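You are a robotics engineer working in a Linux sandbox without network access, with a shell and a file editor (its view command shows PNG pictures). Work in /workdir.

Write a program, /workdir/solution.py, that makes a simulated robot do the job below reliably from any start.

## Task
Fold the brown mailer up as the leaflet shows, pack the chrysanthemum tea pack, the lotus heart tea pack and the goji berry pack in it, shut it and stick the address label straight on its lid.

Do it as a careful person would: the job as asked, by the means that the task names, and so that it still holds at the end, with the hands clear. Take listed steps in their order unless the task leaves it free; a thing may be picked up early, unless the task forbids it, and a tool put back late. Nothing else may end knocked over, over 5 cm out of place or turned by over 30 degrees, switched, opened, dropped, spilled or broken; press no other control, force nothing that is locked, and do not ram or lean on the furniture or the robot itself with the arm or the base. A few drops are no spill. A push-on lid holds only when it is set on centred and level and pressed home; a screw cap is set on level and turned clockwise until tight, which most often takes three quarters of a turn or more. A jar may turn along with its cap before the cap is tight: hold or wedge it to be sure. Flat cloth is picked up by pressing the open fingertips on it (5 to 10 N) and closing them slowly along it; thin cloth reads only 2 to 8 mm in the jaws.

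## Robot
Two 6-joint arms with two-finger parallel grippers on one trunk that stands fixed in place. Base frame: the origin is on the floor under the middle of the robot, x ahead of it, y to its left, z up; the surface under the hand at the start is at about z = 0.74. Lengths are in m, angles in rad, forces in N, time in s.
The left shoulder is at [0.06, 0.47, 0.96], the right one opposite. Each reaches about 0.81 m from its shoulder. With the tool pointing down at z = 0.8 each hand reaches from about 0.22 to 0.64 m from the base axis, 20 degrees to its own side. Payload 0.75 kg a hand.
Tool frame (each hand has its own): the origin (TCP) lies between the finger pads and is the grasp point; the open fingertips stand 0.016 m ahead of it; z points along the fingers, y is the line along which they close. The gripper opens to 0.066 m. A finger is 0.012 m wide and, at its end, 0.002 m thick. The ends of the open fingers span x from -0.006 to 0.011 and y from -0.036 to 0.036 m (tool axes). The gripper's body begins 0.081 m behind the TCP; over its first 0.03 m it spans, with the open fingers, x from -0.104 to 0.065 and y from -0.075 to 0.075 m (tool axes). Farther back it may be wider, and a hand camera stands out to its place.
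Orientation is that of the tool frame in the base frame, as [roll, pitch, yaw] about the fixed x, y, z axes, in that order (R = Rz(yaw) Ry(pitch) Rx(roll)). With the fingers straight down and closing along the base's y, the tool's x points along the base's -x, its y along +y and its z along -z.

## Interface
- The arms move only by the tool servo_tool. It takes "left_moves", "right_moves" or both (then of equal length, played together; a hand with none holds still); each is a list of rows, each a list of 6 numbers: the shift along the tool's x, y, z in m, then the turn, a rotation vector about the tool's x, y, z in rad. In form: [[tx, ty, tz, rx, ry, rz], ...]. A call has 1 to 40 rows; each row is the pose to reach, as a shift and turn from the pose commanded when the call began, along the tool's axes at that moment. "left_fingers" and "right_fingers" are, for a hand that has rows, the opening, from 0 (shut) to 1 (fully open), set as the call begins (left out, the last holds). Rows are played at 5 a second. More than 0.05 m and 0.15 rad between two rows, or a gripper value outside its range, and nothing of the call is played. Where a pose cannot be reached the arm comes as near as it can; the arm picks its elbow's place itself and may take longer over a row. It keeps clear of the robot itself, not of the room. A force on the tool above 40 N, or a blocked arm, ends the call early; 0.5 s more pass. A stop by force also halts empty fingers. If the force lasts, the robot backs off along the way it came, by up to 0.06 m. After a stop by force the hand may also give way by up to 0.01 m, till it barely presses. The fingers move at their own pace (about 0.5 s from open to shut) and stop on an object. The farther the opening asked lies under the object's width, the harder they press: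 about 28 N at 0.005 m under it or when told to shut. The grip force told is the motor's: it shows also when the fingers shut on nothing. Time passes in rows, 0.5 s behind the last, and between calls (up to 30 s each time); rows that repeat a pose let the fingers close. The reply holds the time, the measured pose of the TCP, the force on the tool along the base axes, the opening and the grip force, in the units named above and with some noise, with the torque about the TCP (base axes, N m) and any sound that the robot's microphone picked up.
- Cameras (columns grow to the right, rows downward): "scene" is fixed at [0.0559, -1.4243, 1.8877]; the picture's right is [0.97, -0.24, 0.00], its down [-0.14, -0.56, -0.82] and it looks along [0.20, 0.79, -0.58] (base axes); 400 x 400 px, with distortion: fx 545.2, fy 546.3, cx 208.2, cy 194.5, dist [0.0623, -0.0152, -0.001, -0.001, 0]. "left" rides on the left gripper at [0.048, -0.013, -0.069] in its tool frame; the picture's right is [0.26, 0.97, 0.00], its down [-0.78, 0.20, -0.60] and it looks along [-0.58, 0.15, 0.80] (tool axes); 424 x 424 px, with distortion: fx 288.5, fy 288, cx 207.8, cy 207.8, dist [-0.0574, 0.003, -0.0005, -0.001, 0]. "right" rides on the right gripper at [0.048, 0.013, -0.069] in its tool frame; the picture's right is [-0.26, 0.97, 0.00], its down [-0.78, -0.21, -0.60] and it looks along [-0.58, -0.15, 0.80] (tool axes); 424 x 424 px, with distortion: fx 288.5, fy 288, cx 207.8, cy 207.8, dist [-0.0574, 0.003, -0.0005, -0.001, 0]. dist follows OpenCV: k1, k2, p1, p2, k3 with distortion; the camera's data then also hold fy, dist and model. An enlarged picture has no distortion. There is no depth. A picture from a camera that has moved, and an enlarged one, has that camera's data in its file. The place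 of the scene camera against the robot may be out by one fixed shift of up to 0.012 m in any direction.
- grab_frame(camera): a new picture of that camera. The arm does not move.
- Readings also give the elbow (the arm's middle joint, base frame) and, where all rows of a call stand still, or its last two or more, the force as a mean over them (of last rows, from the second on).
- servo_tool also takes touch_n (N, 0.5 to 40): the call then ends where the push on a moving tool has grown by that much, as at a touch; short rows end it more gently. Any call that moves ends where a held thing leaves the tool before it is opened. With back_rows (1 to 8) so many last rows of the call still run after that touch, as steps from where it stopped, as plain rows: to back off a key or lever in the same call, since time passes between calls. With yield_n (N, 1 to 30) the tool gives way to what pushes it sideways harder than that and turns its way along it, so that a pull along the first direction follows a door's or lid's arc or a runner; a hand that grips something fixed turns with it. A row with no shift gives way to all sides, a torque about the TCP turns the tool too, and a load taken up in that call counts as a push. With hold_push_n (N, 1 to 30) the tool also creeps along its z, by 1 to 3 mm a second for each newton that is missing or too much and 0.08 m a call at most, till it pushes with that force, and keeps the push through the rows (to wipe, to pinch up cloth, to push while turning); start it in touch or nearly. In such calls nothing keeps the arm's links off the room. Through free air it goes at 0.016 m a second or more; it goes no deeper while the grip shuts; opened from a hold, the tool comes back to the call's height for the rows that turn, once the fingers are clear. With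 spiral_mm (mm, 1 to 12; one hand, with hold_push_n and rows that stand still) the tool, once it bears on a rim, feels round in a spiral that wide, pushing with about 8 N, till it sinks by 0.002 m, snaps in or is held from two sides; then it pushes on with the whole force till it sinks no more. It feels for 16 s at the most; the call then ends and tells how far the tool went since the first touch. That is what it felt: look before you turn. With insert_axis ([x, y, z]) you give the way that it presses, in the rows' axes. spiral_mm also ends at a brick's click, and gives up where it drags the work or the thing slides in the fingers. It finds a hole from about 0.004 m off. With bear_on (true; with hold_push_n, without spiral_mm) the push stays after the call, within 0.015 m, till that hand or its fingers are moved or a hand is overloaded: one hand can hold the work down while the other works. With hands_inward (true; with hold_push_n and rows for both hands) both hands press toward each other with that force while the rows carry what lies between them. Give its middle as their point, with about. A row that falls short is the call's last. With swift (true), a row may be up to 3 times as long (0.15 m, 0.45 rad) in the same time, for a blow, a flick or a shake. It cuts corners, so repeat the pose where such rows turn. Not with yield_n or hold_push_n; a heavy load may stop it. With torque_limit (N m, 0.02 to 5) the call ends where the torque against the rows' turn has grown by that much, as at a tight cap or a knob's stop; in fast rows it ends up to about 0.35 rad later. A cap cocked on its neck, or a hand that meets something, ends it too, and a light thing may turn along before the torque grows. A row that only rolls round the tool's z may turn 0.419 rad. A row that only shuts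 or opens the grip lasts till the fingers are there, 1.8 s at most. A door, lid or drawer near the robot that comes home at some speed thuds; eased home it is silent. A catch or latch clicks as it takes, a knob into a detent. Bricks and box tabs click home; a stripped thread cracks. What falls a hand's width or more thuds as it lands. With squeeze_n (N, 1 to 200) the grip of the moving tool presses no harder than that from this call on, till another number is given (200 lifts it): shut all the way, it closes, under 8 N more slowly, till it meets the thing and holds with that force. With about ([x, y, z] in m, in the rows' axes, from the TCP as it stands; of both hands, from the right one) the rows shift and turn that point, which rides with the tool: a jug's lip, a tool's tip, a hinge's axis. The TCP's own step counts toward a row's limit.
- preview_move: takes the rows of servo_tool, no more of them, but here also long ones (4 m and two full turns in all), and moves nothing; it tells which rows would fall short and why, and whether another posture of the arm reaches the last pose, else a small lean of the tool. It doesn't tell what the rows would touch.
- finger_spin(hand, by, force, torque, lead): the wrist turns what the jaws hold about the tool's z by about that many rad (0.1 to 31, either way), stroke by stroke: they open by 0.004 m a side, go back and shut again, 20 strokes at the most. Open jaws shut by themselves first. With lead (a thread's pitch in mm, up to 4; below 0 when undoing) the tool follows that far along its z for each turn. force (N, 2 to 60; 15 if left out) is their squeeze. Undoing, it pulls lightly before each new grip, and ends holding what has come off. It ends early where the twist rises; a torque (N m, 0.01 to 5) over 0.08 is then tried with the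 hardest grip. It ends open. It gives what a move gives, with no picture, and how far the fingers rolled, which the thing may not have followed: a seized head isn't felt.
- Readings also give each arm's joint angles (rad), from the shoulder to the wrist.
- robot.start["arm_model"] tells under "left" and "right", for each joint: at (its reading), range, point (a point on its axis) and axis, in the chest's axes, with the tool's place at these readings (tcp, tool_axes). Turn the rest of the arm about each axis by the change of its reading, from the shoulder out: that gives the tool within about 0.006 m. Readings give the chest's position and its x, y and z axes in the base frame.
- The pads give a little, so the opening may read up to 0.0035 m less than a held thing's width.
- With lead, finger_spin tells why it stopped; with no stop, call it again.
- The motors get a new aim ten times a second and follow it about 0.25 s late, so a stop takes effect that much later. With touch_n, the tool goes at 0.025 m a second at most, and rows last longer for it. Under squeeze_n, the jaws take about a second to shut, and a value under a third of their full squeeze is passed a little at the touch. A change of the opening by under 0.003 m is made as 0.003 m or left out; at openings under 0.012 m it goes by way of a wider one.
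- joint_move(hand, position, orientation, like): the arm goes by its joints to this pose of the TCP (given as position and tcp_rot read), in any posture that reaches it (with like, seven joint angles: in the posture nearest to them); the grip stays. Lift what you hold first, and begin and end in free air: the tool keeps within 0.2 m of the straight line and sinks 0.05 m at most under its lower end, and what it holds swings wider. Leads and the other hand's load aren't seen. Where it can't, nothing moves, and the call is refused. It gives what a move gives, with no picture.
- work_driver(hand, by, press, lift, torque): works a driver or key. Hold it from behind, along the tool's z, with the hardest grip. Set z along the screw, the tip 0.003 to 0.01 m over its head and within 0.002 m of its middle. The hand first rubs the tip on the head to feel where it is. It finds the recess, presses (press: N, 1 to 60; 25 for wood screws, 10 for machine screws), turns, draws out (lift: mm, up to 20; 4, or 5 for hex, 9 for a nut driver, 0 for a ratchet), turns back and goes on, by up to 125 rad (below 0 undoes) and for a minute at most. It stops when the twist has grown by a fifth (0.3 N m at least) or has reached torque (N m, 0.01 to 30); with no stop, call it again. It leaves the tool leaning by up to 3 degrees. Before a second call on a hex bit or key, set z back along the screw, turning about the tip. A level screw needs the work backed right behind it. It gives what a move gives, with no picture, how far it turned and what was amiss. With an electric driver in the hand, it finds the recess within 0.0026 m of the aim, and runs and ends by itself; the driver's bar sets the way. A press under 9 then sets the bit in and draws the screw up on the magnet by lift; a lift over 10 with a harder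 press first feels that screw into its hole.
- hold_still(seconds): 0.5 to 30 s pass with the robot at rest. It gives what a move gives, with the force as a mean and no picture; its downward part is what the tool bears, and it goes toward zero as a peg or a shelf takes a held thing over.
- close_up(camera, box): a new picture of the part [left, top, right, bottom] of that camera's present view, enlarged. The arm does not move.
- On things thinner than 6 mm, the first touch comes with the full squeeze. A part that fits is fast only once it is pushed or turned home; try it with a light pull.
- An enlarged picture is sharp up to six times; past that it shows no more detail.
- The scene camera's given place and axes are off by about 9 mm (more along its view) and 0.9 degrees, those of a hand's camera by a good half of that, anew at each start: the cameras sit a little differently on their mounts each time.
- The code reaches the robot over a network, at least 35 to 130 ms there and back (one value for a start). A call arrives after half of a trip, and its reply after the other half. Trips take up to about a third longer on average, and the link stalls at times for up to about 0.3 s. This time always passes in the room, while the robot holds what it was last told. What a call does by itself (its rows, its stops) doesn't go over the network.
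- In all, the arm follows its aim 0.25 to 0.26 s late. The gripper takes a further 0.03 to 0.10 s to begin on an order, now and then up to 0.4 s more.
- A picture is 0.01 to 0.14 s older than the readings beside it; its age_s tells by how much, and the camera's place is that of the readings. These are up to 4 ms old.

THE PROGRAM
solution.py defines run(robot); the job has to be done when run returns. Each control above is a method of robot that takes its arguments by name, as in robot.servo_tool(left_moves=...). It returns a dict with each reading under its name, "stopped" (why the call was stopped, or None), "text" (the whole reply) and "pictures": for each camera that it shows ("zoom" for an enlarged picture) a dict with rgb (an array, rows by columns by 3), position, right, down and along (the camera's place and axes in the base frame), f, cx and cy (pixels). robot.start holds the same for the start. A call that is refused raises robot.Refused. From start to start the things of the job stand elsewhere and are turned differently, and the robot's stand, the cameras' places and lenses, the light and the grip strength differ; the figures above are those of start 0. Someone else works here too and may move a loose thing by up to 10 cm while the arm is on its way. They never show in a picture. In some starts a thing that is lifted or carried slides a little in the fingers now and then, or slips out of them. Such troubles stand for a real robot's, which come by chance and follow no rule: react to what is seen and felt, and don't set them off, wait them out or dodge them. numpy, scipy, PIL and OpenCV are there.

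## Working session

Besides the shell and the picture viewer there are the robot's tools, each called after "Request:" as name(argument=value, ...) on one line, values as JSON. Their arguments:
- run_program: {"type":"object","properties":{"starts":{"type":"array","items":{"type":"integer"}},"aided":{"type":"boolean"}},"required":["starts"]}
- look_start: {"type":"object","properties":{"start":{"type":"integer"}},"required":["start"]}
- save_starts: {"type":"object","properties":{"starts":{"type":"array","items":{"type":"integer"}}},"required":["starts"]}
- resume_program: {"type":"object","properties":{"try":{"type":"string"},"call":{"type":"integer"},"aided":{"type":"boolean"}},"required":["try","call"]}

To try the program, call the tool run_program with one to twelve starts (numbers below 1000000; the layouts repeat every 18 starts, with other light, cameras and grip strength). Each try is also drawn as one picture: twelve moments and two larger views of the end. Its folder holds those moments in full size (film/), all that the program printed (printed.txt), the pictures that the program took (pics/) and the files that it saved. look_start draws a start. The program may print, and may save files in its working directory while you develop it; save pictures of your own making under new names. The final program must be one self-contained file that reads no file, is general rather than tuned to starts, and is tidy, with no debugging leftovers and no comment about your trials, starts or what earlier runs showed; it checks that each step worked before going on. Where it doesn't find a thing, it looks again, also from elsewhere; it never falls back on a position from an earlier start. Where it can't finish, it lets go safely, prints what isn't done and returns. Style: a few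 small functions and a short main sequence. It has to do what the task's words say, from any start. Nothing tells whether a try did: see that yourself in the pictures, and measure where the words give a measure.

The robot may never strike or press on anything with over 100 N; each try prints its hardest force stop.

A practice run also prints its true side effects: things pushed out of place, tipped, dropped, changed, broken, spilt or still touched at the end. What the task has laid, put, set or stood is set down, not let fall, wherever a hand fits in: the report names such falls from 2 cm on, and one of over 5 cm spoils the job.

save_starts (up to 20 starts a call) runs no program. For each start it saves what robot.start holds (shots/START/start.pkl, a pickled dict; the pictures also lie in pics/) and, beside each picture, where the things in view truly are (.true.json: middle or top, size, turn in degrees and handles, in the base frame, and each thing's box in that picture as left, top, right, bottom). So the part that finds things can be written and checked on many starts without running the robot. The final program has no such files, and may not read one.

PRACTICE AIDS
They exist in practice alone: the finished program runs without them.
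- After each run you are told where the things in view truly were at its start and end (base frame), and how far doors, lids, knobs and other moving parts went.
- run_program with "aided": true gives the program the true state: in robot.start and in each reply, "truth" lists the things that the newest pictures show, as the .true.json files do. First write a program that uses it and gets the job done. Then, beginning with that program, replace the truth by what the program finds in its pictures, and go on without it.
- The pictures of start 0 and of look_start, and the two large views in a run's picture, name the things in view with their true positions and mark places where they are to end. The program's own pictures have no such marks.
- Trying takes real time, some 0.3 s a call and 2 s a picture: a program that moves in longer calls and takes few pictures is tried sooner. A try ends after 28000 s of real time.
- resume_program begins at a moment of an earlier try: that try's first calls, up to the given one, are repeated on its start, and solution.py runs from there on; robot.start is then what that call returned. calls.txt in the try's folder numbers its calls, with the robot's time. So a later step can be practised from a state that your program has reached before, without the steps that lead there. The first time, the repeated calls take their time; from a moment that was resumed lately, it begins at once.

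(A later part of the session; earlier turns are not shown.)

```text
truly, parts that move: brown mailer back wall turns from 90 (shut) to 0 (open) degrees: -0 at the start, -0 to 152.9 on the way, 91 at the end; brown mailer left inner wall turns from 90 (shut) to 0 (open) degrees: -0 at the start, -0 to 109.1 on the way, 88.1 at the end; brown mailer right back ear turns from 90 (shut) to 0 (open) degrees: 0 at the start, -43.4 to 162.9 on the way, 89.5 at the end; brown mailer lid turns from 90 (shut) to 0 (open) degrees: -0 at the start, -3.1 to 91.4 on the way, 91.3 at the end; brown mailer left back ear turns from 90 (shut) to 0 (open) degrees: 0 at the start, -43.4 to 153.7 on the way, 89.5 at the end; brown mailer right outer wall turns from 90 (shut) to 0 (open) degrees: 0 at the start, 0 to 90.4 on the way, 89.6 at the end; brown mailer left wall top turns from 90 (shut) to 0 (open) degrees: -0 at the start, -0.3 to 99.3 on the way, 91.2 at the end; brown mailer left outer wall turns from 90 (shut) to 0 (open) degrees: 0 at the start, -0.2 to 90.4 on the way, 89.6 at the end

start 123: the program ran to its end; ended at 1113 s after 650 calls; force stops 0; side effects: none; picture: runs/076_start123/film.png
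truly, at the start (base frame, m): brown mailer middle [0.275, 0.037, 0.741], turned -66.0 degrees; chrysanthemum tea pack middle [0.334, 0.383, 0.756], turned -85.0 degrees; brown mailer inside top [0.278, 0.039, 0.743], turned -66.0 degrees; lotus heart tea pack middle [0.422, 0.386, 0.756], turned -92.0 degrees; goji berry pack middle [0.51, 0.389, 0.756], turned -86.0 degrees; address label middle [0.347, -0.357, 0.815], turned -56.0 degrees; brown mailer right back ear middle [0.407, -0.037, 0.741], turned to 0.0 degrees (shut 90.0, open 0.0); brown mailer right outer wall middle [0.328, -0.082, 0.741], turned to 0.0 degrees (shut 90.0, open 0.0); brown mailer right wall top middle [0.343, -0.115, 0.741], turned to -0.0 degrees (shut 90.0, open 0.0); brown mailer back wall middle [0.358, 0.075, 0.741], turned to -0.0 degrees (shut 90.0, open 0.0); brown mailer right inner wall middle [0.357, -0.147, 0.741], turned to -0.0 degrees (shut 90.0, open 0.0); brown mailer right front ear middle [0.242, -0.11, 0.741], turned to -0.0 degrees (shut 90.0, open 0.0); brown mailer right lid wing middle [0.486, 0.01, 0.741], turned to 0.0 degrees (shut 90.0, open 0.0); brown mailer left lid wing middle [0.395, 0.213, 0.741], turned to 0.0 degrees (shut 90.0, open 0.0); tea board middle [0.422, 0.386, 0.744], turned -88.0 degrees; brown mailer front wall middle [0.191, 0.0, 0.741], turned to 0.0 degrees (shut 90.0, open 0.0)
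truly, at the end (base frame, m): address label middle [0.325, -0.027, 0.806], turned -86.0 degrees; brown mailer left wall top middle [0.315, 0.089, 0.806], turned to 91.2 degrees (shut 90.0, open 0.0); brown mailer right wall top middle [0.328, -0.101, 0.806], turned to 92.2 degrees (shut 90.0, open 0.0); brown mailer left outer wall middle [0.315, 0.092, 0.774], turned to 89.6 degrees (shut 90.0, open 0.0); brown mailer left lid wing middle [0.317, 0.079, 0.78], turned to 92.9 degrees (shut 90.0, open 0.0); brown mailer left inner wall middle [0.315, 0.085, 0.774], turned to 88.2 degrees (shut 90.0, open 0.0); brown mailer right lid wing middle [0.329, -0.092, 0.78], turned to 91.5 degrees (shut 90.0, open 0.0); brown mailer right outer wall middle [0.328, -0.105, 0.774], turned to 89.6 degrees (shut 90.0, open 0.0); brown mailer right inner wall middle [0.328, -0.097, 0.774], turned to 87.2 degrees (shut 90.0, open 0.0); brown mailer lid middle [0.322, -0.006, 0.804], turned to 91.5 degrees (shut 90.0, open 0.0); brown mailer front wall middle [0.262, -0.01, 0.774], turned to 89.4 degrees (shut 90.0, open 0.0); label feeder middle [0.381, -0.335, 0.777], turned -56.0 degrees; brown mailer back wall middle [0.38, -0.002, 0.774], turned to 90.8 degrees (shut 90.0, open 0.0); tea board middle [0.422, 0.386, 0.744], turned -88.0 degrees
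truly, parts that move: brown mailer right back ear turns from 90 (shut) to 0 (open) degrees: 0 at the start, -57.9 to 163.3 on the way, 89.5 at the end; brown mailer right outer wall turns from 90 (shut) to 0 (open) degrees: 0 at the start, 0 to 90.4 on the way, 89.6 at the end; brown mailer right wall top turns from 90 (shut) to 0 (open) degrees: -0 at the start, -0.2 to 99.3 on the way, 92.2 at the end; brown mailer back wall turns from 90 (shut) to 0 (open) degrees: -0 at the start, -0 to 157.5 on the way, 90.8 at the end; brown mailer right inner wall turns from 90 (shut) to 0 (open) degrees: -0 at the start, -0.2 to 109.4 on the way, 87.2 at the end; brown mailer right front ear turns from 90 (shut) to 0 (open) degrees: -0 at the start, -31.7 to 153.4 on the way, 89.5 at the end; brown mailer right lid wing turns from 90 (shut) to 0 (open) degrees: 0 at the start, -3 to 160.1 on the way, 91.5 at the end; brown mailer left lid wing turns from 90 (shut) to 0 (open) degrees: 0 at the start, -0.2 to 159.5 on the way, 92.9 at the end

start 124: the program ran to its end; ended at 1101 s after 654 calls; force stops 0; side effects: none; picture: runs/076_start124/film.png
truly, at the start (base frame, m): brown mailer middle [0.361, -0.053, 0.741], turned -77.0 degrees; chrysanthemum tea pack middle [0.546, 0.426, 0.756], turned 129.0 degrees; brown mailer inside top [0.365, -0.052, 0.743], turned -77.0 degrees; lotus heart tea pack middle [0.476, 0.374, 0.756], turned 122.0 degrees; goji berry pack middle [0.405, 0.322, 0.756], turned 128.0 degrees; address label middle [0.403, -0.399, 0.815], turned -58.0 degrees; brown mailer front wall middle [0.272, -0.073, 0.741], turned to 0.0 degrees (shut 90.0, open 0.0); brown mailer back wall middle [0.45, -0.033, 0.741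], turned to -0.0 degrees (shut 90.0, open 0.0); brown mailer right outer wall middle [0.39, -0.181, 0.741], turned to 0.0 degrees (shut 90.0, open 0.0); brown mailer right front ear middle [0.3, -0.191, 0.741], turned to -0.0 degrees (shut 90.0, open 0.0); brown mailer left outer wall middle [0.332, 0.075, 0.741], turned to 0.0 degrees (shut 90.0, open 0.0); brown mailer left front ear middle [0.246, 0.045, 0.741], turned to -0.0 degrees (shut 90.0, open 0.0); brown mailer right back ear middle [0.476, -0.151, 0.741], turned to 0.0 degrees (shut 90.0, open 0.0); brown mailer right wall top middle [0.398, -0.216, 0.741], turned to -0.0 degrees (shut 90.0, open 0.0); brown mailer left inner wall middle [0.316, 0.144, 0.742], turned to -0.0 degrees (shut 90.0, open 0.0); tea board middle [0.476, 0.374, 0.744], turned 126.0 degrees
truly, at the end (base frame, m): address label middle [0.328, -0.027, 0.806], turned -89.0 degrees; brown mailer left wall top middle [0.328, 0.088, 0.806], turned to 91.1 degrees (shut 90.0, open 0.0); brown mailer right wall top middle [0.331, -0.102, 0.806], turned to 91.2 degrees (shut 90.0, open 0.0); brown mailer left outer wall middle [0.328, 0.091, 0.774], turned to 89.6 degrees (shut 90.0, open 0.0); brown mailer left lid wing middle [0.329, 0.079, 0.78], turned to 91.6 degrees (shut 90.0, open 0.0); brown mailer right outer wall middle [0.331, -0.106, 0.774], turned to 89.6 degrees (shut 90.0, open 0.0); brown mailer right lid wing middle [0.332, -0.093, 0.78], turned to 91.7 degrees (shut 90.0, open 0.0); brown mailer left inner wall middle [0.328, 0.084, 0.774], turned to 88.3 degrees (shut 90.0, open 0.0); brown mailer right inner wall middle [0.331, -0.099, 0.774], turned to 88.2 degrees (shut 90.0, open 0.0); brown mailer lid middle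 [0.33, -0.007, 0.804], turned to 91.5 degrees (shut 90.0, open 0.0); brown mailer front wall middle [0.27, -0.008, 0.774], turned to 89.4 degrees (shut 90.0, open 0.0); brown mailer back wall middle [0.388, -0.006, 0.774], turned to 90.8 degrees (shut 90.0, open 0.0); label feeder middle [0.438, -0.377, 0.777], turned -58.0 degrees; tea board middle [0.476, 0.374, 0.744], turned 126.0 degrees
truly, parts that move: brown mailer front wall turns from 90 (shut) to 0 (open) degrees: 0 at the start, 0 to 145.9 on the way, 89.4 at the end; brown mailer back wall turns from 90 (shut) to 0 (open) degrees: -0 at the start, -0 to 156.1 on the way, 90.8 at the end; brown mailer right outer wall turns from 90 (shut) to 0 (open) degrees: 0 at the start, 0 to 90.4 on the way, 89.6 at the end; brown mailer right front ear turns from 90 (shut) to 0 (open) degrees: -0 at the start, -25.9 to 155.9 on the way, 89.5 at the end; brown mailer left outer wall turns from 90 (shut) to 0 (open) degrees: 0 at the start, -0.4 to 90.4 on the way, 89.6 at the end; brown mailer left front ear turns from 90 (shut) to 0 (open) degrees: -0 at the start, -25.9 to 153.2 on the way, 89.5 at the end; brown mailer right back ear turns from 90 (shut) to 0 (open) degrees: 0 at the start, -53.7 to 163.3 on the way, 89.5 at the end; brown mailer right wall top turns from 90 (shut) to 0 (open) degrees: -0 at the start, -0.2 to 99.3 on the way, 91.2 at the end

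start 200: the program ran to its end; ended at 1047 s after 634 calls; force stops 0; side effects: none; picture: runs/076_start200/film.png
truly, at the start (base frame, m): brown mailer middle [0.311, -0.025, 0.741], turned -105.0 degrees; chrysanthemum tea pack middle [0.526, 0.383, 0.756], turned 103.0 degrees; brown mailer inside top [0.315, -0.027, 0.743], turned -105.0 degrees; lotus heart tea pack middle [0.439, 0.367, 0.756], turned 96.0 degrees; goji berry pack middle [0.353, 0.352, 0.756], turned 102.0 degrees; address label middle [0.331, -0.408, 0.815], turned -109.0 degrees; tea board middle [0.439, 0.367, 0.744], turned 100.0 degrees; brown mailer back wall middle [0.4, -0.05, 0.741], turned to -0.0 degrees (shut 90.0, open 0.0); brown mailer left inner wall middle [0.365, 0.169, 0.742], turned to -0.0 degrees (shut 90.0, open 0.0); brown mailer right back ear middle [0.366, -0.166, 0.741], turned to 0.0 degrees (shut 90.0, open 0.0); brown mailer right outer wall middle [0.276, -0.152, 0.741], turned to 0.0 degrees (shut 90.0, open 0.0); brown mailer lid middle [0.486, -0.074, 0.741], turned to -0.0 degrees (shut 90.0, open 0.0); brown mailer left wall top middle [0.356, 0.135, 0.742], turned to -0.0 degrees (shut 90.0, open 0.0); brown mailer front wall middle [0.223, -0.001, 0.741], turned to 0.0 degrees (shut 90.0, open 0.0); brown mailer left back ear middle [0.431, 0.067, 0.741], turned to 0.0 degrees (shut 90.0, open 0.0); brown mailer left outer wall middle [0.346, 0.101, 0.741], turned to 0.0 degrees (shut 90.0, open 0.0)
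truly, at the end (base frame, m): address label middle [0.317, -0.032, 0.806], turned -84.0 degrees; brown mailer left wall top middle [0.305, 0.083, 0.806], turned to 90.6 degrees (shut 90.0, open 0.0); brown mailer right wall top middle [0.323, -0.107, 0.806], turned to 90.5 degrees (shut 90.0, open 0.0); brown mailer left outer wall middle [0.305, 0.086, 0.774], turned to 89.6 degrees (shut 90.0, open 0.0); brown mailer left lid wing middle [0.307, 0.075, 0.78], turned to 89.4 degrees (shut 90.0, open 0.0); brown mailer left inner wall middle [0.305, 0.079, 0.774], turned to 88.8 degrees (shut 90.0, open 0.0); brown mailer right lid wing middle [0.323, -0.098, 0.78], turned to 91.8 degrees (shut 90.0, open 0.0); brown mailer right outer wall middle [0.323, -0.11, 0.774], turned to 89.6 degrees (shut 90.0, open 0.0); brown mailer right inner wall middle [0.322, -0.103, 0.774], turned to 88.9 degrees (shut 90.0, open 0.0); brown mailer front wall middle [0.255, -0.018, 0.774], turned to 89.4 degrees (shut 90.0, open 0.0); brown mailer lid middle [0.315, -0.012, 0.804], turned to 91.5 degrees (shut 90.0, open 0.0); brown mailer back wall middle [0.372, -0.007, 0.774], turned to 90.8 degrees (shut 90.0, open 0.0); label feeder middle [0.371, -0.418, 0.777], turned -110.0 degrees; tea board middle [0.439, 0.367, 0.744], turned 100.0 degrees
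truly, parts that move: brown mailer back wall turns from 90 (shut) to 0 (open) degrees: -0 at the start, -0 to 154.6 on the way, 90.8 at the end; brown mailer left inner wall turns from 90 (shut) to 0 (open) degrees: -0 at the start, -0 to 109 on the way, 88.8 at the end; brown mailer right back ear turns from 90 (shut) to 0 (open) degrees: 0 at the start, -49.5 to 164.4 on the way, 89.5 at the end; brown mailer right outer wall turns from 90 (shut) to 0 (open) degrees: 0 at the start, 0 to 90.4 on the way, 89.6 at the end; brown mailer lid turns from 90 (shut) to 0 (open) degrees: -0 at the start, -2.4 to 91.5 on the way, 91.5 at the end; brown mailer left wall top turns from 90 (shut) to 0 (open) degrees: -0 at the start, -0.4 to 99.4 on the way, 90.6 at the end; brown mailer front wall turns from 90 (shut) to 0 (open) degrees: 0 at the start, 0 to 146 on the way, 89.4 at the end; brown mailer left back ear turns from 90 (shut) to 0 (open) degrees: 0 at the start, -49.5 to 158.5 on the way, 89.5 at the end

start 201: the program ran to its end; ended at 1053 s after 639 calls; force stops 0; side effects: none; picture: runs/076_start201/film.png
truly, at the start (base frame, m): brown mailer middle [0.328, -0.001, 0.741], turned -94.0 degrees; chrysanthemum tea pack middle [0.521, 0.203, 0.756], turned -4.0 degrees; brown mailer inside top [0.332, -0.001, 0.743], turned -94.0 degrees; lotus heart tea pack middle [0.532, 0.29, 0.756], turned -11.0 degrees; goji berry pack middle [0.543, 0.378, 0.756], turned -5.0 degrees; address label middle [0.382, -0.39, 0.815], turned -79.0 degrees; brown mailer left inner wall middle [0.34, 0.201, 0.742], turned to -0.0 degrees (shut 90.0, open 0.0); brown mailer left wall top middle [0.338, 0.165, 0.742], turned to -0.0 degrees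 (shut 90.0, open 0.0); brown mailer left outer wall middle [0.336, 0.13, 0.741], turned to 0.0 degrees (shut 90.0, open 0.0); brown mailer left back ear middle [0.425, 0.114, 0.741], turned to 0.0 degrees (shut 90.0, open 0.0); brown mailer left front ear middle [0.245, 0.125, 0.741], turned to -0.0 degrees (shut 90.0, open 0.0); tea board middle [0.532, 0.29, 0.744], turned -7.0 degrees; brown mailer left lid wing middle [0.516, 0.099, 0.741], turned to 0.0 degrees (shut 90.0, open 0.0); brown mailer front wall middle [0.237, 0.005, 0.741], turned to 0.0 degrees (shut 90.0, open 0.0); brown mailer right front ear middle [0.23, -0.117, 0.741], turned to -0.0 degrees (shut 90.0, open 0.0); brown mailer back wall middle [0.419, -0.007, 0.741], turned to -0.0 degrees (shut 90.0, open 0.0)
truly, at the end (base frame, m): address label middle [0.317, -0.03, 0.806], turned -90.0 degrees; brown mailer left wall top middle [0.312, 0.084, 0.806], turned to 90.4 degrees (shut 90.0, open 0.0); brown mailer right wall top middle [0.318, -0.106, 0.806], turned to 91.7 degrees (shut 90.0, open 0.0); brown mailer left outer wall middle [0.312, 0.087, 0.774], turned to 89.6 degrees (shut 90.0, open 0.0); brown mailer left lid wing middle [0.313, 0.075, 0.78], turned to 91.7 degrees (shut 90.0, open 0.0); brown mailer left inner wall middle [0.312, 0.08, 0.774], turned to 88.9 degrees (shut 90.0, open 0.0); brown mailer right lid wing middle [0.318, -0.098, 0.78], turned to 91.3 degrees (shut 90.0, open 0.0); brown mailer right outer wall middle [0.318, -0.11, 0.774], turned to 89.6 degrees (shut 90.0, open 0.0); brown mailer right inner wall middle [0.317, -0.103, 0.774], turned to 87.7 degrees (shut 90.0, open 0.0); brown mailer lid middle [0.315, -0.011, 0.804], turned to 91.5 degrees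 (shut 90.0, open 0.0); brown mailer front wall middle [0.255, -0.013, 0.774], turned to 89.4 degrees (shut 90.0, open 0.0); brown mailer back wall middle [0.373, -0.01, 0.774], turned to 90.8 degrees (shut 90.0, open 0.0); label feeder middle [0.422, -0.383, 0.777], turned -79.0 degrees; tea board middle [0.532, 0.29, 0.744], turned -7.0 degrees
truly, parts that move: brown mailer left inner wall turns from 90 (shut) to 0 (open) degrees: -0 at the start, -0 to 109 on the way, 88.9 at the end; brown mailer left wall top turns from 90 (shut) to 0 (open) degrees: -0 at the start, -0.3 to 99.4 on the way, 90.4 at the end; brown mailer left outer wall turns from 90 (shut) to 0 (open) degrees: 0 at the start, -0.2 to 90.4 on the way, 89.6 at the end; brown mailer left back ear turns from 90 (shut) to 0 (open) degrees: 0 at the start, -52.3 to 160.8 on the way, 89.5 at the end; brown mailer left front ear turns from 90 (shut) to 0 (open) degrees: -0 at the start, -25.6 to 156.3 on the way, 89.5 at the end; brown mailer left lid wing turns from 90 (shut) to 0 (open) degrees: 0 at the start, 0 to 158.6 on the way, 91.7 at the end; brown mailer front wall turns from 90 (shut) to 0 (open) degrees: 0 at the start, 0 to 145.8 on the way, 89.4 at the end; brown mailer right front ear turns from 90 (shut) to 0 (open) degrees: -0 at the start, -25.6 to 155.1 on the way, 89.5 at the end

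start 202: the program ran to its end; ended at 1111 s after 642 calls; force stops 0; side effects: none; picture: runs/076_start202/film.png
truly, at the start (base frame, m): brown mailer middle [0.327, 0.01, 0.741], turned -65.0 degrees; chrysanthemum tea pack middle [0.429, 0.374, 0.756], turned -33.0 degrees; brown mailer inside top [0.331, 0.011, 0.743], turned -65.0 degrees; lotus heart tea pack middle [0.48, 0.445, 0.756], turned -40.0 degrees; goji berry pack middle [0.532, 0.516, 0.756], turned -34.0 degrees; address label middle [0.311, -0.344, 0.815], turned -86.0 degrees; brown mailer right outer wall middle [0.384, -0.109, 0.741], turned to 0.0 degrees (shut 90.0, open 0.0); brown mailer right front ear middle [0.298, -0.139, 0.741], turned to -0.0 degrees (shut 90.0, open 0.0); brown mailer right wall top middle [0.399, -0.141, 0.741], turned to -0.0 degrees (shut 90.0, open 0.0); brown mailer front wall middle [0.245, -0.03, 0.741], turned to 0.0 degrees (shut 90.0, open 0.0); brown mailer right back ear middle [0.461, -0.061, 0.741], turned to 0.0 degrees (shut 90.0, open 0.0); brown mailer back wall middle [0.41, 0.049, 0.741], turned to -0.0 degrees (shut 90.0, open 0.0); brown mailer right inner wall middle [0.414, -0.173, 0.741], turned to -0.0 degrees (shut 90.0, open 0.0); tea board middle [0.48, 0.445, 0.744], turned -36.0 degrees; brown mailer right lid wing middle [0.539, -0.013, 0.741], turned to 0.0 degrees (shut 90.0, open 0.0); brown mailer left outer wall middle [0.271, 0.128, 0.741], turned to 0.0 degrees (shut 90.0, open 0.0)
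truly, at the end (base frame, m): address label middle [0.33, -0.034, 0.806], turned -90.0 degrees; brown mailer right wall top middle [0.332, -0.107, 0.806], turned to 91.1 degrees (shut 90.0, open 0.0); brown mailer left wall top middle [0.333, 0.083, 0.806], turned to 91.2 degrees (shut 90.0, open 0.0); brown mailer right outer wall middle [0.332, -0.111, 0.774], turned to 89.6 degrees (shut 90.0, open 0.0); brown mailer right lid wing middle [0.333, -0.099, 0.78], turned to 90.4 degrees (shut 90.0, open 0.0); brown mailer right inner wall middle [0.332, -0.103, 0.774], turned to 88.3 degrees (shut 90.0, open 0.0); brown mailer left outer wall middle [0.333, 0.086, 0.774], turned to 89.6 degrees (shut 90.0, open 0.0); brown mailer left lid wing middle [0.334, 0.074, 0.78], turned to 92.2 degrees (shut 90.0, open 0.0); brown mailer left inner wall middle [0.333, 0.079, 0.774], turned to 88.1 degrees (shut 90.0, open 0.0); brown mailer lid middle [0.333, -0.012, 0.804], turned to 91.5 degrees (shut 90.0, open 0.0); brown mailer front wall middle [0.273, -0.012, 0.774], turned to 89.4 degrees (shut 90.0, open 0.0); label feeder middle [0.352, -0.341, 0.777], turned -86.0 degrees; brown mailer back wall middle [0.391, -0.013, 0.774], turned to 90.8 degrees (shut 90.0, open 0.0); tea board middle [0.48, 0.445, 0.744], turned -36.0 degrees
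truly, parts that move: brown mailer right outer wall turns from 90 (shut) to 0 (open) degrees: 0 at the start, 0 to 90.4 on the way, 89.6 at the end; brown mailer right front ear turns from 90 (shut) to 0 (open) degrees: -0 at the start, -25.9 to 155.8 on the way, 89.5 at the end; brown mailer right wall top turns from 90 (shut) to 0 (open) degrees: -0 at the start, -0.3 to 99.3 on the way, 91.1 at the end; brown mailer front wall turns from 90 (shut) to 0 (open) degrees: 0 at the start, 0 to 145.8 on the way, 89.4 at the end; brown mailer right back ear turns from 90 (shut) to 0 (open) degrees: 0 at the start, -53.1 to 161.9 on the way, 89.5 at the end; brown mailer back wall turns from 90 (shut) to 0 (open) degrees: -0 at the start, -0 to 155.9 on the way, 90.8 at the end; brown mailer right inner wall turns from 90 (shut) to 0 (open) degrees: -0 at the start, -0.2 to 109.1 on the way, 88.3 at the end; brown mailer right lid wing turns from 90 (shut) to 0 (open) degrees: 0 at the start, -3.3 to 156.1 on the way, 90.4 at the end

start 203: the program ran to its end; ended at 1112 s after 654 calls; force stops 0; side effects: none; picture: runs/076_start203/film.png
truly, at the start (base frame, m): brown mailer middle [0.277, -0.013, 0.741], turned -90.0 degrees; chrysanthemum tea pack middle [0.4, 0.431, 0.756], turned -137.0 degrees; brown mailer inside top [0.281, -0.013, 0.743], turned -90.0 degrees; lotus heart tea pack middle [0.457, 0.364, 0.756], turned -144.0 degrees; goji berry pack middle [0.514, 0.297, 0.756], turned -138.0 degrees; address label middle [0.308, -0.415, 0.815], turned -121.0 degrees; brown mailer back wall middle [0.369, -0.012, 0.741], turned to -0.0 degrees (shut 90.0, open 0.0); brown mailer lid middle [0.459, -0.012, 0.741], turned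 to -0.0 degrees (shut 90.0, open 0.0); brown mailer left back ear middle [0.367, 0.109, 0.741], turned to 0.0 degrees (shut 90.0, open 0.0); brown mailer right back ear middle [0.368, -0.134, 0.741], turned to 0.0 degrees (shut 90.0, open 0.0); brown mailer left outer wall middle [0.277, 0.118, 0.741], turned to 0.0 degrees (shut 90.0, open 0.0); brown mailer right outer wall middle [0.278, -0.144, 0.741], turned to 0.0 degrees (shut 90.0, open 0.0); brown mailer left lid wing middle [0.459, 0.099, 0.741], turned to 0.0 degrees (shut 90.0, open 0.0); brown mailer right lid wing middle [0.46, -0.123, 0.741], turned to 0.0 degrees (shut 90.0, open 0.0); brown mailer front wall middle [0.186, -0.013, 0.741], turned to 0.0 degrees (shut 90.0, open 0.0); brown mailer left wall top middle [0.277, 0.154, 0.742], turned to -0.0 degrees (shut 90.0, open 0.0)
truly, at the end (base frame, m): address label middle [0.314, -0.027, 0.806], turned -89.0 degrees; brown mailer left wall top middle [0.315, 0.088, 0.806], turned to 90.7 degrees (shut 90.0, open 0.0); brown mailer right wall top middle [0.317, -0.103, 0.806], turned to 91.9 degrees (shut 90.0, open 0.0); brown mailer left outer wall middle [0.315, 0.091, 0.774], turned to 89.6 degrees (shut 90.0, open 0.0); brown mailer left lid wing middle [0.316, 0.079, 0.78], turned to 91.0 degrees (shut 90.0, open 0.0); brown mailer right lid wing middle [0.318, -0.094, 0.78], turned to 90.8 degrees (shut 90.0, open 0.0); brown mailer right outer wall middle [0.317, -0.106, 0.774], turned to 89.6 degrees (shut 90.0, open 0.0); brown mailer left inner wall middle [0.315, 0.084, 0.774], turned to 88.7 degrees (shut 90.0, open 0.0); brown mailer right inner wall middle [0.317, -0.099, 0.774], turned to 87.5 degrees (shut 90.0, open 0.0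); brown mailer lid middle [0.317, -0.007, 0.804], turned to 91.4 degrees (shut 90.0, open 0.0); brown mailer front wall middle [0.257, -0.008, 0.774], turned to 89.4 degrees (shut 90.0, open 0.0); brown mailer back wall middle [0.374, -0.007, 0.774], turned to 90.9 degrees (shut 90.0, open 0.0); label feeder middle [0.346, -0.432, 0.777], turned -122.0 degrees; tea board middle [0.457, 0.364, 0.744], turned -140.0 degrees
truly, parts that move: brown mailer back wall turns from 90 (shut) to 0 (open) degrees: -0 at the start, -0 to 157.5 on the way, 90.9 at the end; brown mailer lid turns from 90 (shut) to 0 (open) degrees: -0 at the start, -4.4 to 91.5 on the way, 91.4 at the end; brown mailer left back ear turns from 90 (shut) to 0 (open) degrees: 0 at the start, -58.8 to 160.9 on the way, 89.5 at the end; brown mailer right back ear turns from 90 (shut) to 0 (open) degrees: 0 at the start, -58.8 to 163.3 on the way, 89.5 at the end; brown mailer left outer wall turns from 90 (shut) to 0 (open) degrees: 0 at the start, -0.1 to 90.4 on the way, 89.6 at the end; brown mailer right outer wall turns from 90 (shut) to 0 (open) degrees: 0 at the start, 0 to 90.4 on the way, 89.6 at the end; brown mailer left lid wing turns from 90 (shut) to 0 (open) degrees: 0 at the start, -0.1 to 157.1 on the way, 91 at the end; brown mailer right lid wing turns from 90 (shut) to 0 (open) degrees: 0 at the start, -2.9 to 156.9 on the way, 90.8 at the end

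start 205: the program ran to its end; ended at 1153 s after 681 calls; force stops 0; side effects: none; picture: runs/076_start205/film.png
truly, at the start (base frame, m): brown mailer middle [0.302, 0.036, 0.741], turned -68.0 degrees; chrysanthemum tea pack middle [0.363, 0.433, 0.756], turned -93.0 degrees; brown mailer inside top [0.305, 0.038, 0.743], turned -68.0 degrees; lotus heart tea pack middle [0.451, 0.423, 0.756], turned -100.0 degrees; goji berry pack middle [0.538, 0.413, 0.756], turned -94.0 degrees; address label middle [0.371, -0.346, 0.815], turned -102.0 degrees; brown mailer front wall middle [0.217, 0.002, 0.741], turned to -0.0 degrees (shut 90.0, open 0.0); brown mailer back wall middle [0.387, 0.07, 0.741], turned to 0.0 degrees (shut 90.0, open 0.0); brown mailer right outer wall middle [0.35, -0.085, 0.741], turned to 0.0 degrees (shut 90.0, open 0.0); brown mailer right front ear middle [0.263, -0.11, 0.741], turned to -0.0 degrees (shut 90.0, open 0.0); brown mailer right back ear middle [0.43, -0.043, 0.741], turned to 0.0 degrees (shut 90.0, open 0.0); brown mailer right wall top middle [0.363, -0.119, 0.741], turned to -0.0 degrees (shut 90.0, open 0.0); brown mailer left outer wall middle [0.253, 0.158, 0.741], turned to 0.0 degrees (shut 90.0, open 0.0); brown mailer left front ear middle [0.173, 0.115, 0.741], turned to -0.0 degrees (shut 90.0, open 0.0); brown mailer left back ear middle [0.34, 0.182, 0.741], turned to 0.0 degrees (shut 90.0, open 0.0); brown mailer right inner wall middle [0.377, -0.152, 0.741], turned to -0.0 degrees (shut 90.0, open 0.0)
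truly, at the end (base frame, m): address label middle [0.371, -0.346, 0.815], turned -102.0 degrees; brown mailer left wall top middle [0.323, 0.085, 0.806], turned to 90.8 degrees (shut 90.0, open 0.0); brown mailer right wall top middle [0.332, -0.106, 0.806], turned to 91.3 degrees (shut 90.0, open 0.0); brown mailer right lid wing middle [0.332, -0.098, 0.78], turned to 89.5 degrees (shut 90.0, open 0.0); brown mailer right outer wall middle [0.332, -0.109, 0.774], turned to 89.6 degrees (shut 90.0, open 0.0); brown mailer left outer wall middle [0.323, 0.088, 0.774], turned to 89.6 degrees (shut 90.0, open 0.0); brown mailer left lid wing middle [0.324, 0.076, 0.78], turned to 91.9 degrees (shut 90.0, open 0.0); brown mailer right inner wall middle [0.332, -0.102, 0.774], turned to 88.0 degrees (shut 90.0, open 0.0); brown mailer left inner wall middle [0.323, 0.081, 0.774], turned to 88.6 degrees (shut 90.0, open 0.0); brown mailer lid middle [0.328, -0.011, 0.804], turned to 91.1 degrees (shut 90.0, open 0.0); brown mailer front wall middle [0.268, -0.013, 0.774], turned to 89.2 degrees (shut 90.0, open 0.0); brown mailer back wall middle [0.386, -0.008, 0.774], turned to 91.2 degrees (shut 90.0, open 0.0); label feeder middle [0.411, -0.354, 0.777], turned -102.0 degrees; tea board middle [0.451, 0.423, 0.744], turned -96.0 degrees
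truly, parts that move: brown mailer front wall turns from 90 (shut) to 0 (open) degrees: -0 at the start, -0 to 147.2 on the way, 89.2 at the end; brown mailer back wall turns from 90 (shut) to 0 (open) degrees: 0 at the start, 0 to 156.4 on the way, 91.2 at the end; brown mailer right outer wall turns from 90 (shut) to 0 (open) degrees: 0 at the start, 0 to 90.4 on the way, 89.6 at the end; brown mailer right front ear turns from 90 (shut) to 0 (open) degrees: -0 at the start, -27.9 to 154.9 on the way, 89.6 at the end; brown mailer right back ear turns from 90 (shut) to 0 (open) degrees: 0 at the start, -55.5 to 162.9 on the way, 89.8 at the end; brown mailer right wall top turns from 90 (shut) to 0 (open) degrees: -0 at the start, -0.2 to 99.3 on the way, 91.3 at the end; brown mailer left outer wall turns from 90 (shut) to 0 (open) degrees: 0 at the start, -0.1 to 90.4 on the way, 89.6 at the end; brown mailer left front ear turns from 90 (shut) to 0 (open) degrees: -0 at the start, -27.9 to 154.7 on the way, 89.5 at the end

start 207: the program ran to its end; ended at 1090 s after 676 calls; force stops 0; side effects: none; picture: runs/076_start207/film.png
truly, at the start (base frame, m): brown mailer middle [0.331, 0.136, 0.741], turned -119.0 degrees; chrysanthemum tea pack middle [0.344, 0.609, 0.756], turned 171.0 degrees; brown mailer inside top [0.334, 0.134, 0.743], turned -119.0 degrees; lotus heart tea pack middle [0.325, 0.523, 0.756], turned 164.0 degrees; goji berry pack middle [0.307, 0.437, 0.756], turned 170.0 degrees; address label middle [0.327, -0.232, 0.815], turned -67.0 degrees; brown mailer right outer wall middle [0.268, 0.021, 0.741], turned to 0.0 degrees (shut 90.0, open 0.0); brown mailer right wall top middle [0.251, -0.011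, 0.741], turned to -0.0 degrees (shut 90.0, open 0.0); brown mailer right back ear middle [0.352, -0.014, 0.741], turned to 0.0 degrees (shut 90.0, open 0.0); brown mailer right inner wall middle [0.234, -0.042, 0.741], turned to -0.0 degrees (shut 90.0, open 0.0); brown mailer right front ear middle [0.193, 0.072, 0.741], turned to -0.0 degrees (shut 90.0, open 0.0); tea board middle [0.325, 0.523, 0.744], turned 168.0 degrees; brown mailer back wall middle [0.411, 0.092, 0.741], turned to -0.0 degrees (shut 90.0, open 0.0); brown mailer right lid wing middle [0.437, -0.049, 0.741], turned to 0.0 degrees (shut 90.0, open 0.0); brown mailer front wall middle [0.25, 0.179, 0.741], turned to 0.0 degrees (shut 90.0, open 0.0); brown mailer lid middle [0.49, 0.049, 0.741], turned to -0.0 degrees (shut 90.0, open 0.0)
truly, at the end (base frame, m): address label middle [0.311, 0.089, 0.806], turned -88.0 degrees; brown mailer left wall top middle [0.305, 0.204, 0.806], turned to 90.6 degrees (shut 90.0, open 0.0); brown mailer right wall top middle [0.314, 0.013, 0.806], turned to 92.3 degrees (shut 90.0, open 0.0); brown mailer left outer wall middle [0.305, 0.207, 0.774], turned to 89.6 degrees (shut 90.0, open 0.0); brown mailer left lid wing middle [0.306, 0.195, 0.78], turned to 90.9 degrees (shut 90.0, open 0.0); brown mailer left inner wall middle [0.305, 0.2, 0.774], turned to 88.8 degrees (shut 90.0, open 0.0); brown mailer right outer wall middle [0.314, 0.01, 0.774], turned to 89.6 degrees (shut 90.0, open 0.0); brown mailer right lid wing middle [0.314, 0.022, 0.78], turned to 91.8 degrees (shut 90.0, open 0.0); brown mailer right inner wall middle [0.314, 0.017, 0.774], turned to 87.0 degrees (shut 90.0, open 0.0); brown mailer lid middle [0.31, 0.109, 0.804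], turned to 91.5 degrees (shut 90.0, open 0.0); brown mailer front wall middle [0.25, 0.106, 0.774], turned to 89.4 degrees (shut 90.0, open 0.0); label feeder middle [0.362, -0.213, 0.777], turned -71.0 degrees; brown mailer back wall middle [0.368, 0.111, 0.774], turned to 90.8 degrees (shut 90.0, open 0.0); tea board middle [0.325, 0.523, 0.744], turned 168.0 degrees
truly, parts that move: brown mailer right outer wall turns from 90 (shut) to 0 (open) degrees: 0 at the start, -0.1 to 90.4 on the way, 89.6 at the end; brown mailer right wall top turns from 90 (shut) to 0 (open) degrees: -0 at the start, -0.1 to 99.3 on the way, 92.3 at the end; brown mailer right back ear turns from 90 (shut) to 0 (open) degrees: 0 at the start, -42.3 to 164.1 on the way, 89.5 at the end; brown mailer right inner wall turns from 90 (shut) to 0 (open) degrees: -0 at the start, -0 to 109.3 on the way, 87 at the end; brown mailer right front ear turns from 90 (shut) to 0 (open) degrees: -0 at the start, -27.9 to 155.1 on the way, 89.5 at the end; brown mailer back wall turns from 90 (shut) to 0 (open) degrees: -0 at the start, -0 to 152.7 on the way, 90.8 at the end; brown mailer right lid wing turns from 90 (shut) to 0 (open) degrees: 0 at the start, -2.3 to 158.6 on the way, 91.8 at the end; brown mailer front wall turns from 90 (shut) to 0 (open) degrees: 0 at the start, 0 to 147 on the way, 89.4 at the end

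start 209: the program ran to its end; ended at 1085 s after 657 calls; force stops 0; side effects: none; picture: runs/076_start209/film.png
truly, at the start (base frame, m): brown mailer middle [0.354, -0.093, 0.741], turned -63.0 degrees; chrysanthemum tea pack middle [0.339, 0.283, 0.756], turned -58.0 degrees; brown mailer inside top [0.357, -0.091, 0.743], turned -63.0 degrees; lotus heart tea pack middle [0.416, 0.325, 0.756], turned -65.0 degrees; goji berry pack middle [0.493, 0.368, 0.756], turned -59.0 degrees; address label middle [0.374, -0.465, 0.815], turned -107.0 degrees; tea board middle [0.416, 0.325, 0.744], turned -61.0 degrees; brown mailer front wall middle [0.272, -0.134, 0.741], turned to 0.0 degrees (shut 90.0, open 0.0); brown mailer left front ear middle [0.219, -0.025, 0.741], turned to -0.0 degrees (shut 90.0, open 0.0); brown mailer left outer wall middle [0.295, 0.024, 0.741], turned to 0.0 degrees (shut 90.0, open 0.0); brown mailer left lid wing middle [0.467, 0.088, 0.741], turned to 0.0 degrees (shut 90.0, open 0.0); brown mailer left wall top middle [0.279, 0.056, 0.742], turned to -0.0 degrees (shut 90.0, open 0.0); brown mailer right front ear middle [0.327, -0.242, 0.741], turned to -0.0 degrees (shut 90.0, open 0.0); brown mailer back wall middle [0.436, -0.052, 0.741], turned to -0.0 degrees (shut 90.0, open 0.0); brown mailer left back ear middle [0.38, 0.056, 0.741], turned to 0.0 degrees (shut 90.0, open 0.0); brown mailer right outer wall middle [0.412, -0.21, 0.741], turned to 0.0 degrees (shut 90.0, open 0.0)
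truly, at the end (base frame, m): address label middle [0.328, -0.018, 0.806], turned -91.0 degrees; brown mailer right wall top middle [0.33, -0.093, 0.806], turned to 91.3 degrees (shut 90.0, open 0.0); brown mailer left wall top middle [0.327, 0.097, 0.806], turned to 91.0 degrees (shut 90.0, open 0.0); brown mailer right outer wall middle [0.33, -0.097, 0.774], turned to 89.6 degrees (shut 90.0, open 0.0); brown mailer right lid wing middle [0.331, -0.085, 0.78], turned to 91.0 degrees (shut 90.0, open 0.0); brown mailer right inner wall middle [0.33, -0.09, 0.774], turned to 88.1 degrees (shut 90.0, open 0.0); brown mailer left outer wall middle [0.327, 0.1, 0.774], turned to 89.6 degrees (shut 90.0, open 0.0); brown mailer left lid wing middle [0.328, 0.088, 0.78], turned to 90.8 degrees (shut 90.0, open 0.0); brown mailer left inner wall middle [0.327, 0.093, 0.774], turned to 88.3 degrees (shut 90.0, open 0.0); brown mailer lid middle [0.329, 0.002, 0.804], turned to 91.5 degrees (shut 90.0, open 0.0); brown mailer front wall middle [0.269, 0.001, 0.774], turned to 89.4 degrees (shut 90.0, open 0.0); brown mailer back wall middle [0.387, 0.003, 0.774], turned to 90.8 degrees (shut 90.0, open 0.0); tea board middle [0.416, 0.325, 0.744], turned -61.0 degrees; label feeder middle [0.414, -0.474, 0.777], turned -108.0 degrees
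truly, parts that move: brown mailer front wall turns from 90 (shut) to 0 (open) degrees: 0 at the start, 0 to 145.1 on the way, 89.4 at the end; brown mailer left front ear turns from 90 (shut) to 0 (open) degrees: -0 at the start, -23.9 to 156 on the way, 89.5 at the end; brown mailer left outer wall turns from 90 (shut) to 0 (open) degrees: 0 at the start, -0.2 to 90.4 on the way, 89.6 at the end; brown mailer left lid wing turns from 90 (shut) to 0 (open) degrees: 0 at the start, -0.1 to 157.1 on the way, 90.8 at the end; brown mailer left wall top turns from 90 (shut) to 0 (open) degrees: -0 at the start, -0.4 to 99.6 on the way, 91 at the end; brown mailer right front ear turns from 90 (shut) to 0 (open) degrees: -0 at the start, -23.9 to 155.3 on the way, 89.5 at the end; brown mailer back wall turns from 90 (shut) to 0 (open) degrees: -0 at the start, -0 to 154.7 on the way, 90.8 at the end; brown mailer left back ear turns from 90 (shut) to 0 (open) degrees: 0 at the start, -49.3 to 159 on the way, 89.5 at the end
```

```bash
cd /workdir; for s in 108 205; do echo == $s; cat runs/076_start$s/printed.txt | tail -5; done; grep '!!' runs/076*/log.txt | cut -c1-220; grep inbox runs/076*/log.txt | cut -c1-200
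```

```text
== 108
== 205
runs/076_start108/log.txt:!! #616 stick the label on: the label was not found
runs/076_start108/log.txt:!! #644 stick the label on: the label was not found
runs/076_start108/log.txt:!! #672 stick the label on: the label was not found
runs/076_start108/log.txt:!! #681 Stopped: could not stick the label on. Not done: stick the label on.
runs/076_start205/log.txt:!! #616 stick the label on: the label was not found
runs/076_start205/log.txt:!! #644 stick the label on: the label was not found
runs/076_start205/log.txt:!! #672 stick the label on: the label was not found
runs/076_start205/log.txt:!! #681 Stopped: could not stick the label on. Not done: stick the label on.
runs/076_start108/log.txt:  inbox {'chry': -27} true chry[2 -28 -179]z11
runs/076_start108/log.txt:  inbox {'chry': -52, 'lotu': 50} true chry[3 -52 -176]z11 lotu[2 50 178]z11
runs/076_start108/log.txt:  inbox {'chry': -56, 'lotu': 59, 'goji': 0} true chry[5 -56 -174]z11 lotu[3 59 173]z11 goji[3 -0 -1]z11
runs/076_start114/log.txt:  inbox {'chry': -25} true chry[2 -26 180]z11
runs/076_start114/log.txt:  inbox {'chry': -50, 'lotu': 49} true chry[5 -50 -178]z11 lotu[2 49 176]z11
runs/076_start114/log.txt:  inbox {'chry': -52, 'lotu': 53, 'goji': 1} true chry[6 -52 -177]z11 lotu[2 53 174]z11 goji[1 0 -1]z11
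runs/076_start122/log.txt:  inbox {'chry': -30} true chry[-3 -29 1]z11
runs/076_start122/log.txt:  inbox {'chry': -53, 'lotu': 50} true chry[-1 -53 3]z11 lotu[-2 51 -1]z11
runs/076_start122/log.txt:  inbox {'chry': -53, 'lotu': 53, 'goji': 1} true chry[-1 -53 3]z11 lotu[-3 54 -2]z11 goji[7 2 179]z11
runs/076_start123/log.txt:  inbox {'chry': -34} true chry[3 -33 -180]z11
runs/076_start123/log.txt:  inbox {'chry': -49, 'lotu': 54} true chry[4 -49 -178]z11 lotu[1 56 178]z11
runs/076_start123/log.txt:  inbox {'chry': -50, 'lotu': 54, 'goji': 1} true chry[5 -50 -177]z11 lotu[2 56 178]z11 goji[-0 3 -1]z11
runs/076_start124/log.txt:  inbox {'chry': -27} true chry[4 -28 180]z11
runs/076_start124/log.txt:  inbox {'chry': -52, 'lotu': 51} true chry[6 -53 -179]z11 lotu[4 50 178]z11
runs/076_start124/log.txt:  inbox {'chry': -54, 'lotu': 53, 'goji': 0} true chry[7 -54 -178]z11 lotu[5 53 176]z11 goji[2 -1 0]z11
runs/076_start200/log.txt:  inbox {'chry': -28} true chry[4 -28 180]z11
runs/076_start200/log.txt:  inbox {'chry': -51, 'lotu': 51} true chry[8 -51 -177]z11 lotu[1 53 -3]z11
runs/076_start200/log.txt:  inbox {'chry': -51, 'lotu': 52, 'goji': 1} true chry[8 -51 -177]z11 lotu[1 54 -4]z11 goji[2 2 -0]z11
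runs/076_start201/log.txt:  inbox {'chry': -31} true chry[1 -31 -0]z11
runs/076_start201/log.txt:  inbox {'chry': -50, 'lotu': 54} true chry[3 -50 3]z11 lotu[1 55 178]z11
runs/076_start201/log.txt:  inbox {'chry': -52, 'lotu': 54, 'goji': 0} true chry[3 -52 4]z11 lotu[1 55 178]z11 goji[0 0 -180]z11
runs/076_start202/log.txt:  inbox {'chry': -28} true chry[-2 -29 -180]z11
runs/076_start202/log.txt:  inbox {'chry': -49, 'lotu': 55} true chry[-3 -50 -180]z11 lotu[2 54 177]z11
runs/076_start202/log.txt:  inbox {'chry': -51, 'lotu': 55, 'goji': 2} true chry[-2 -52 -179]z11 lotu[3 55 177]z11 goji[2 1 0]z11
runs/076_start203/log.txt:  inbox {'chry': -28} true chry[1 -29 0]z11
runs/076_start203/log.txt:  inbox {'chry': -51, 'lotu': 53} true chry[2 -51 2]z11 lotu[-1 53 -176]z11
runs/076_start203/log.txt:  inbox {'chry': -54, 'lotu': 58, 'goji': 3} true chry[2 -55 3]z11 lotu[-1 58 -178]z11 goji[2 2 179]z11
runs/076_start205/log.txt:  inbox {'chry': -32} true chry[2 -33 179]z11
runs/076_start205/log.txt:  inbox {'chry': -49, 'lotu': 58} true chry[4 -50 -177]z11 lotu[-1 57 177]z11
runs/076_start205/log.txt:  inbox {'chry': -52, 'lotu': 58, 'goji': 0} true chry[5 -53 -176]z11 lotu[-2 58 178]z11 goji[1 -1 -1]z11
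runs/076_start207/log.txt:  inbox {'chry': -33} true chry[-0 -26 -0]z11
runs/076_start207/log.txt:  inbox {'chry': -51, 'lotu': 52} true chry[2 -44 3]z11 lotu[1 59 -1]z11
runs/076_start207/log.txt:  inbox {'chry': -53, 'lotu': 53, 'goji': 0} true chry[2 -46 4]z11 lotu[1 60 -2]z11 goji[2 6 1]z11
runs/076_start209/log.txt:  inbox {'chry': -33} true chry[1 -33 180]z11
runs/076_start209/log.txt:  inbox {'chry': -49, 'lotu': 54} true chry[3 -50 -178]z11 lotu[-1 55 177]z11
runs/076_start209/log.txt:  inbox {'chry': -52, 'lotu': 56, 'goji': 3} true chry[3 -52 -177]z11 lotu[0 57 176]z11 goji[1 3 -1]z11
```

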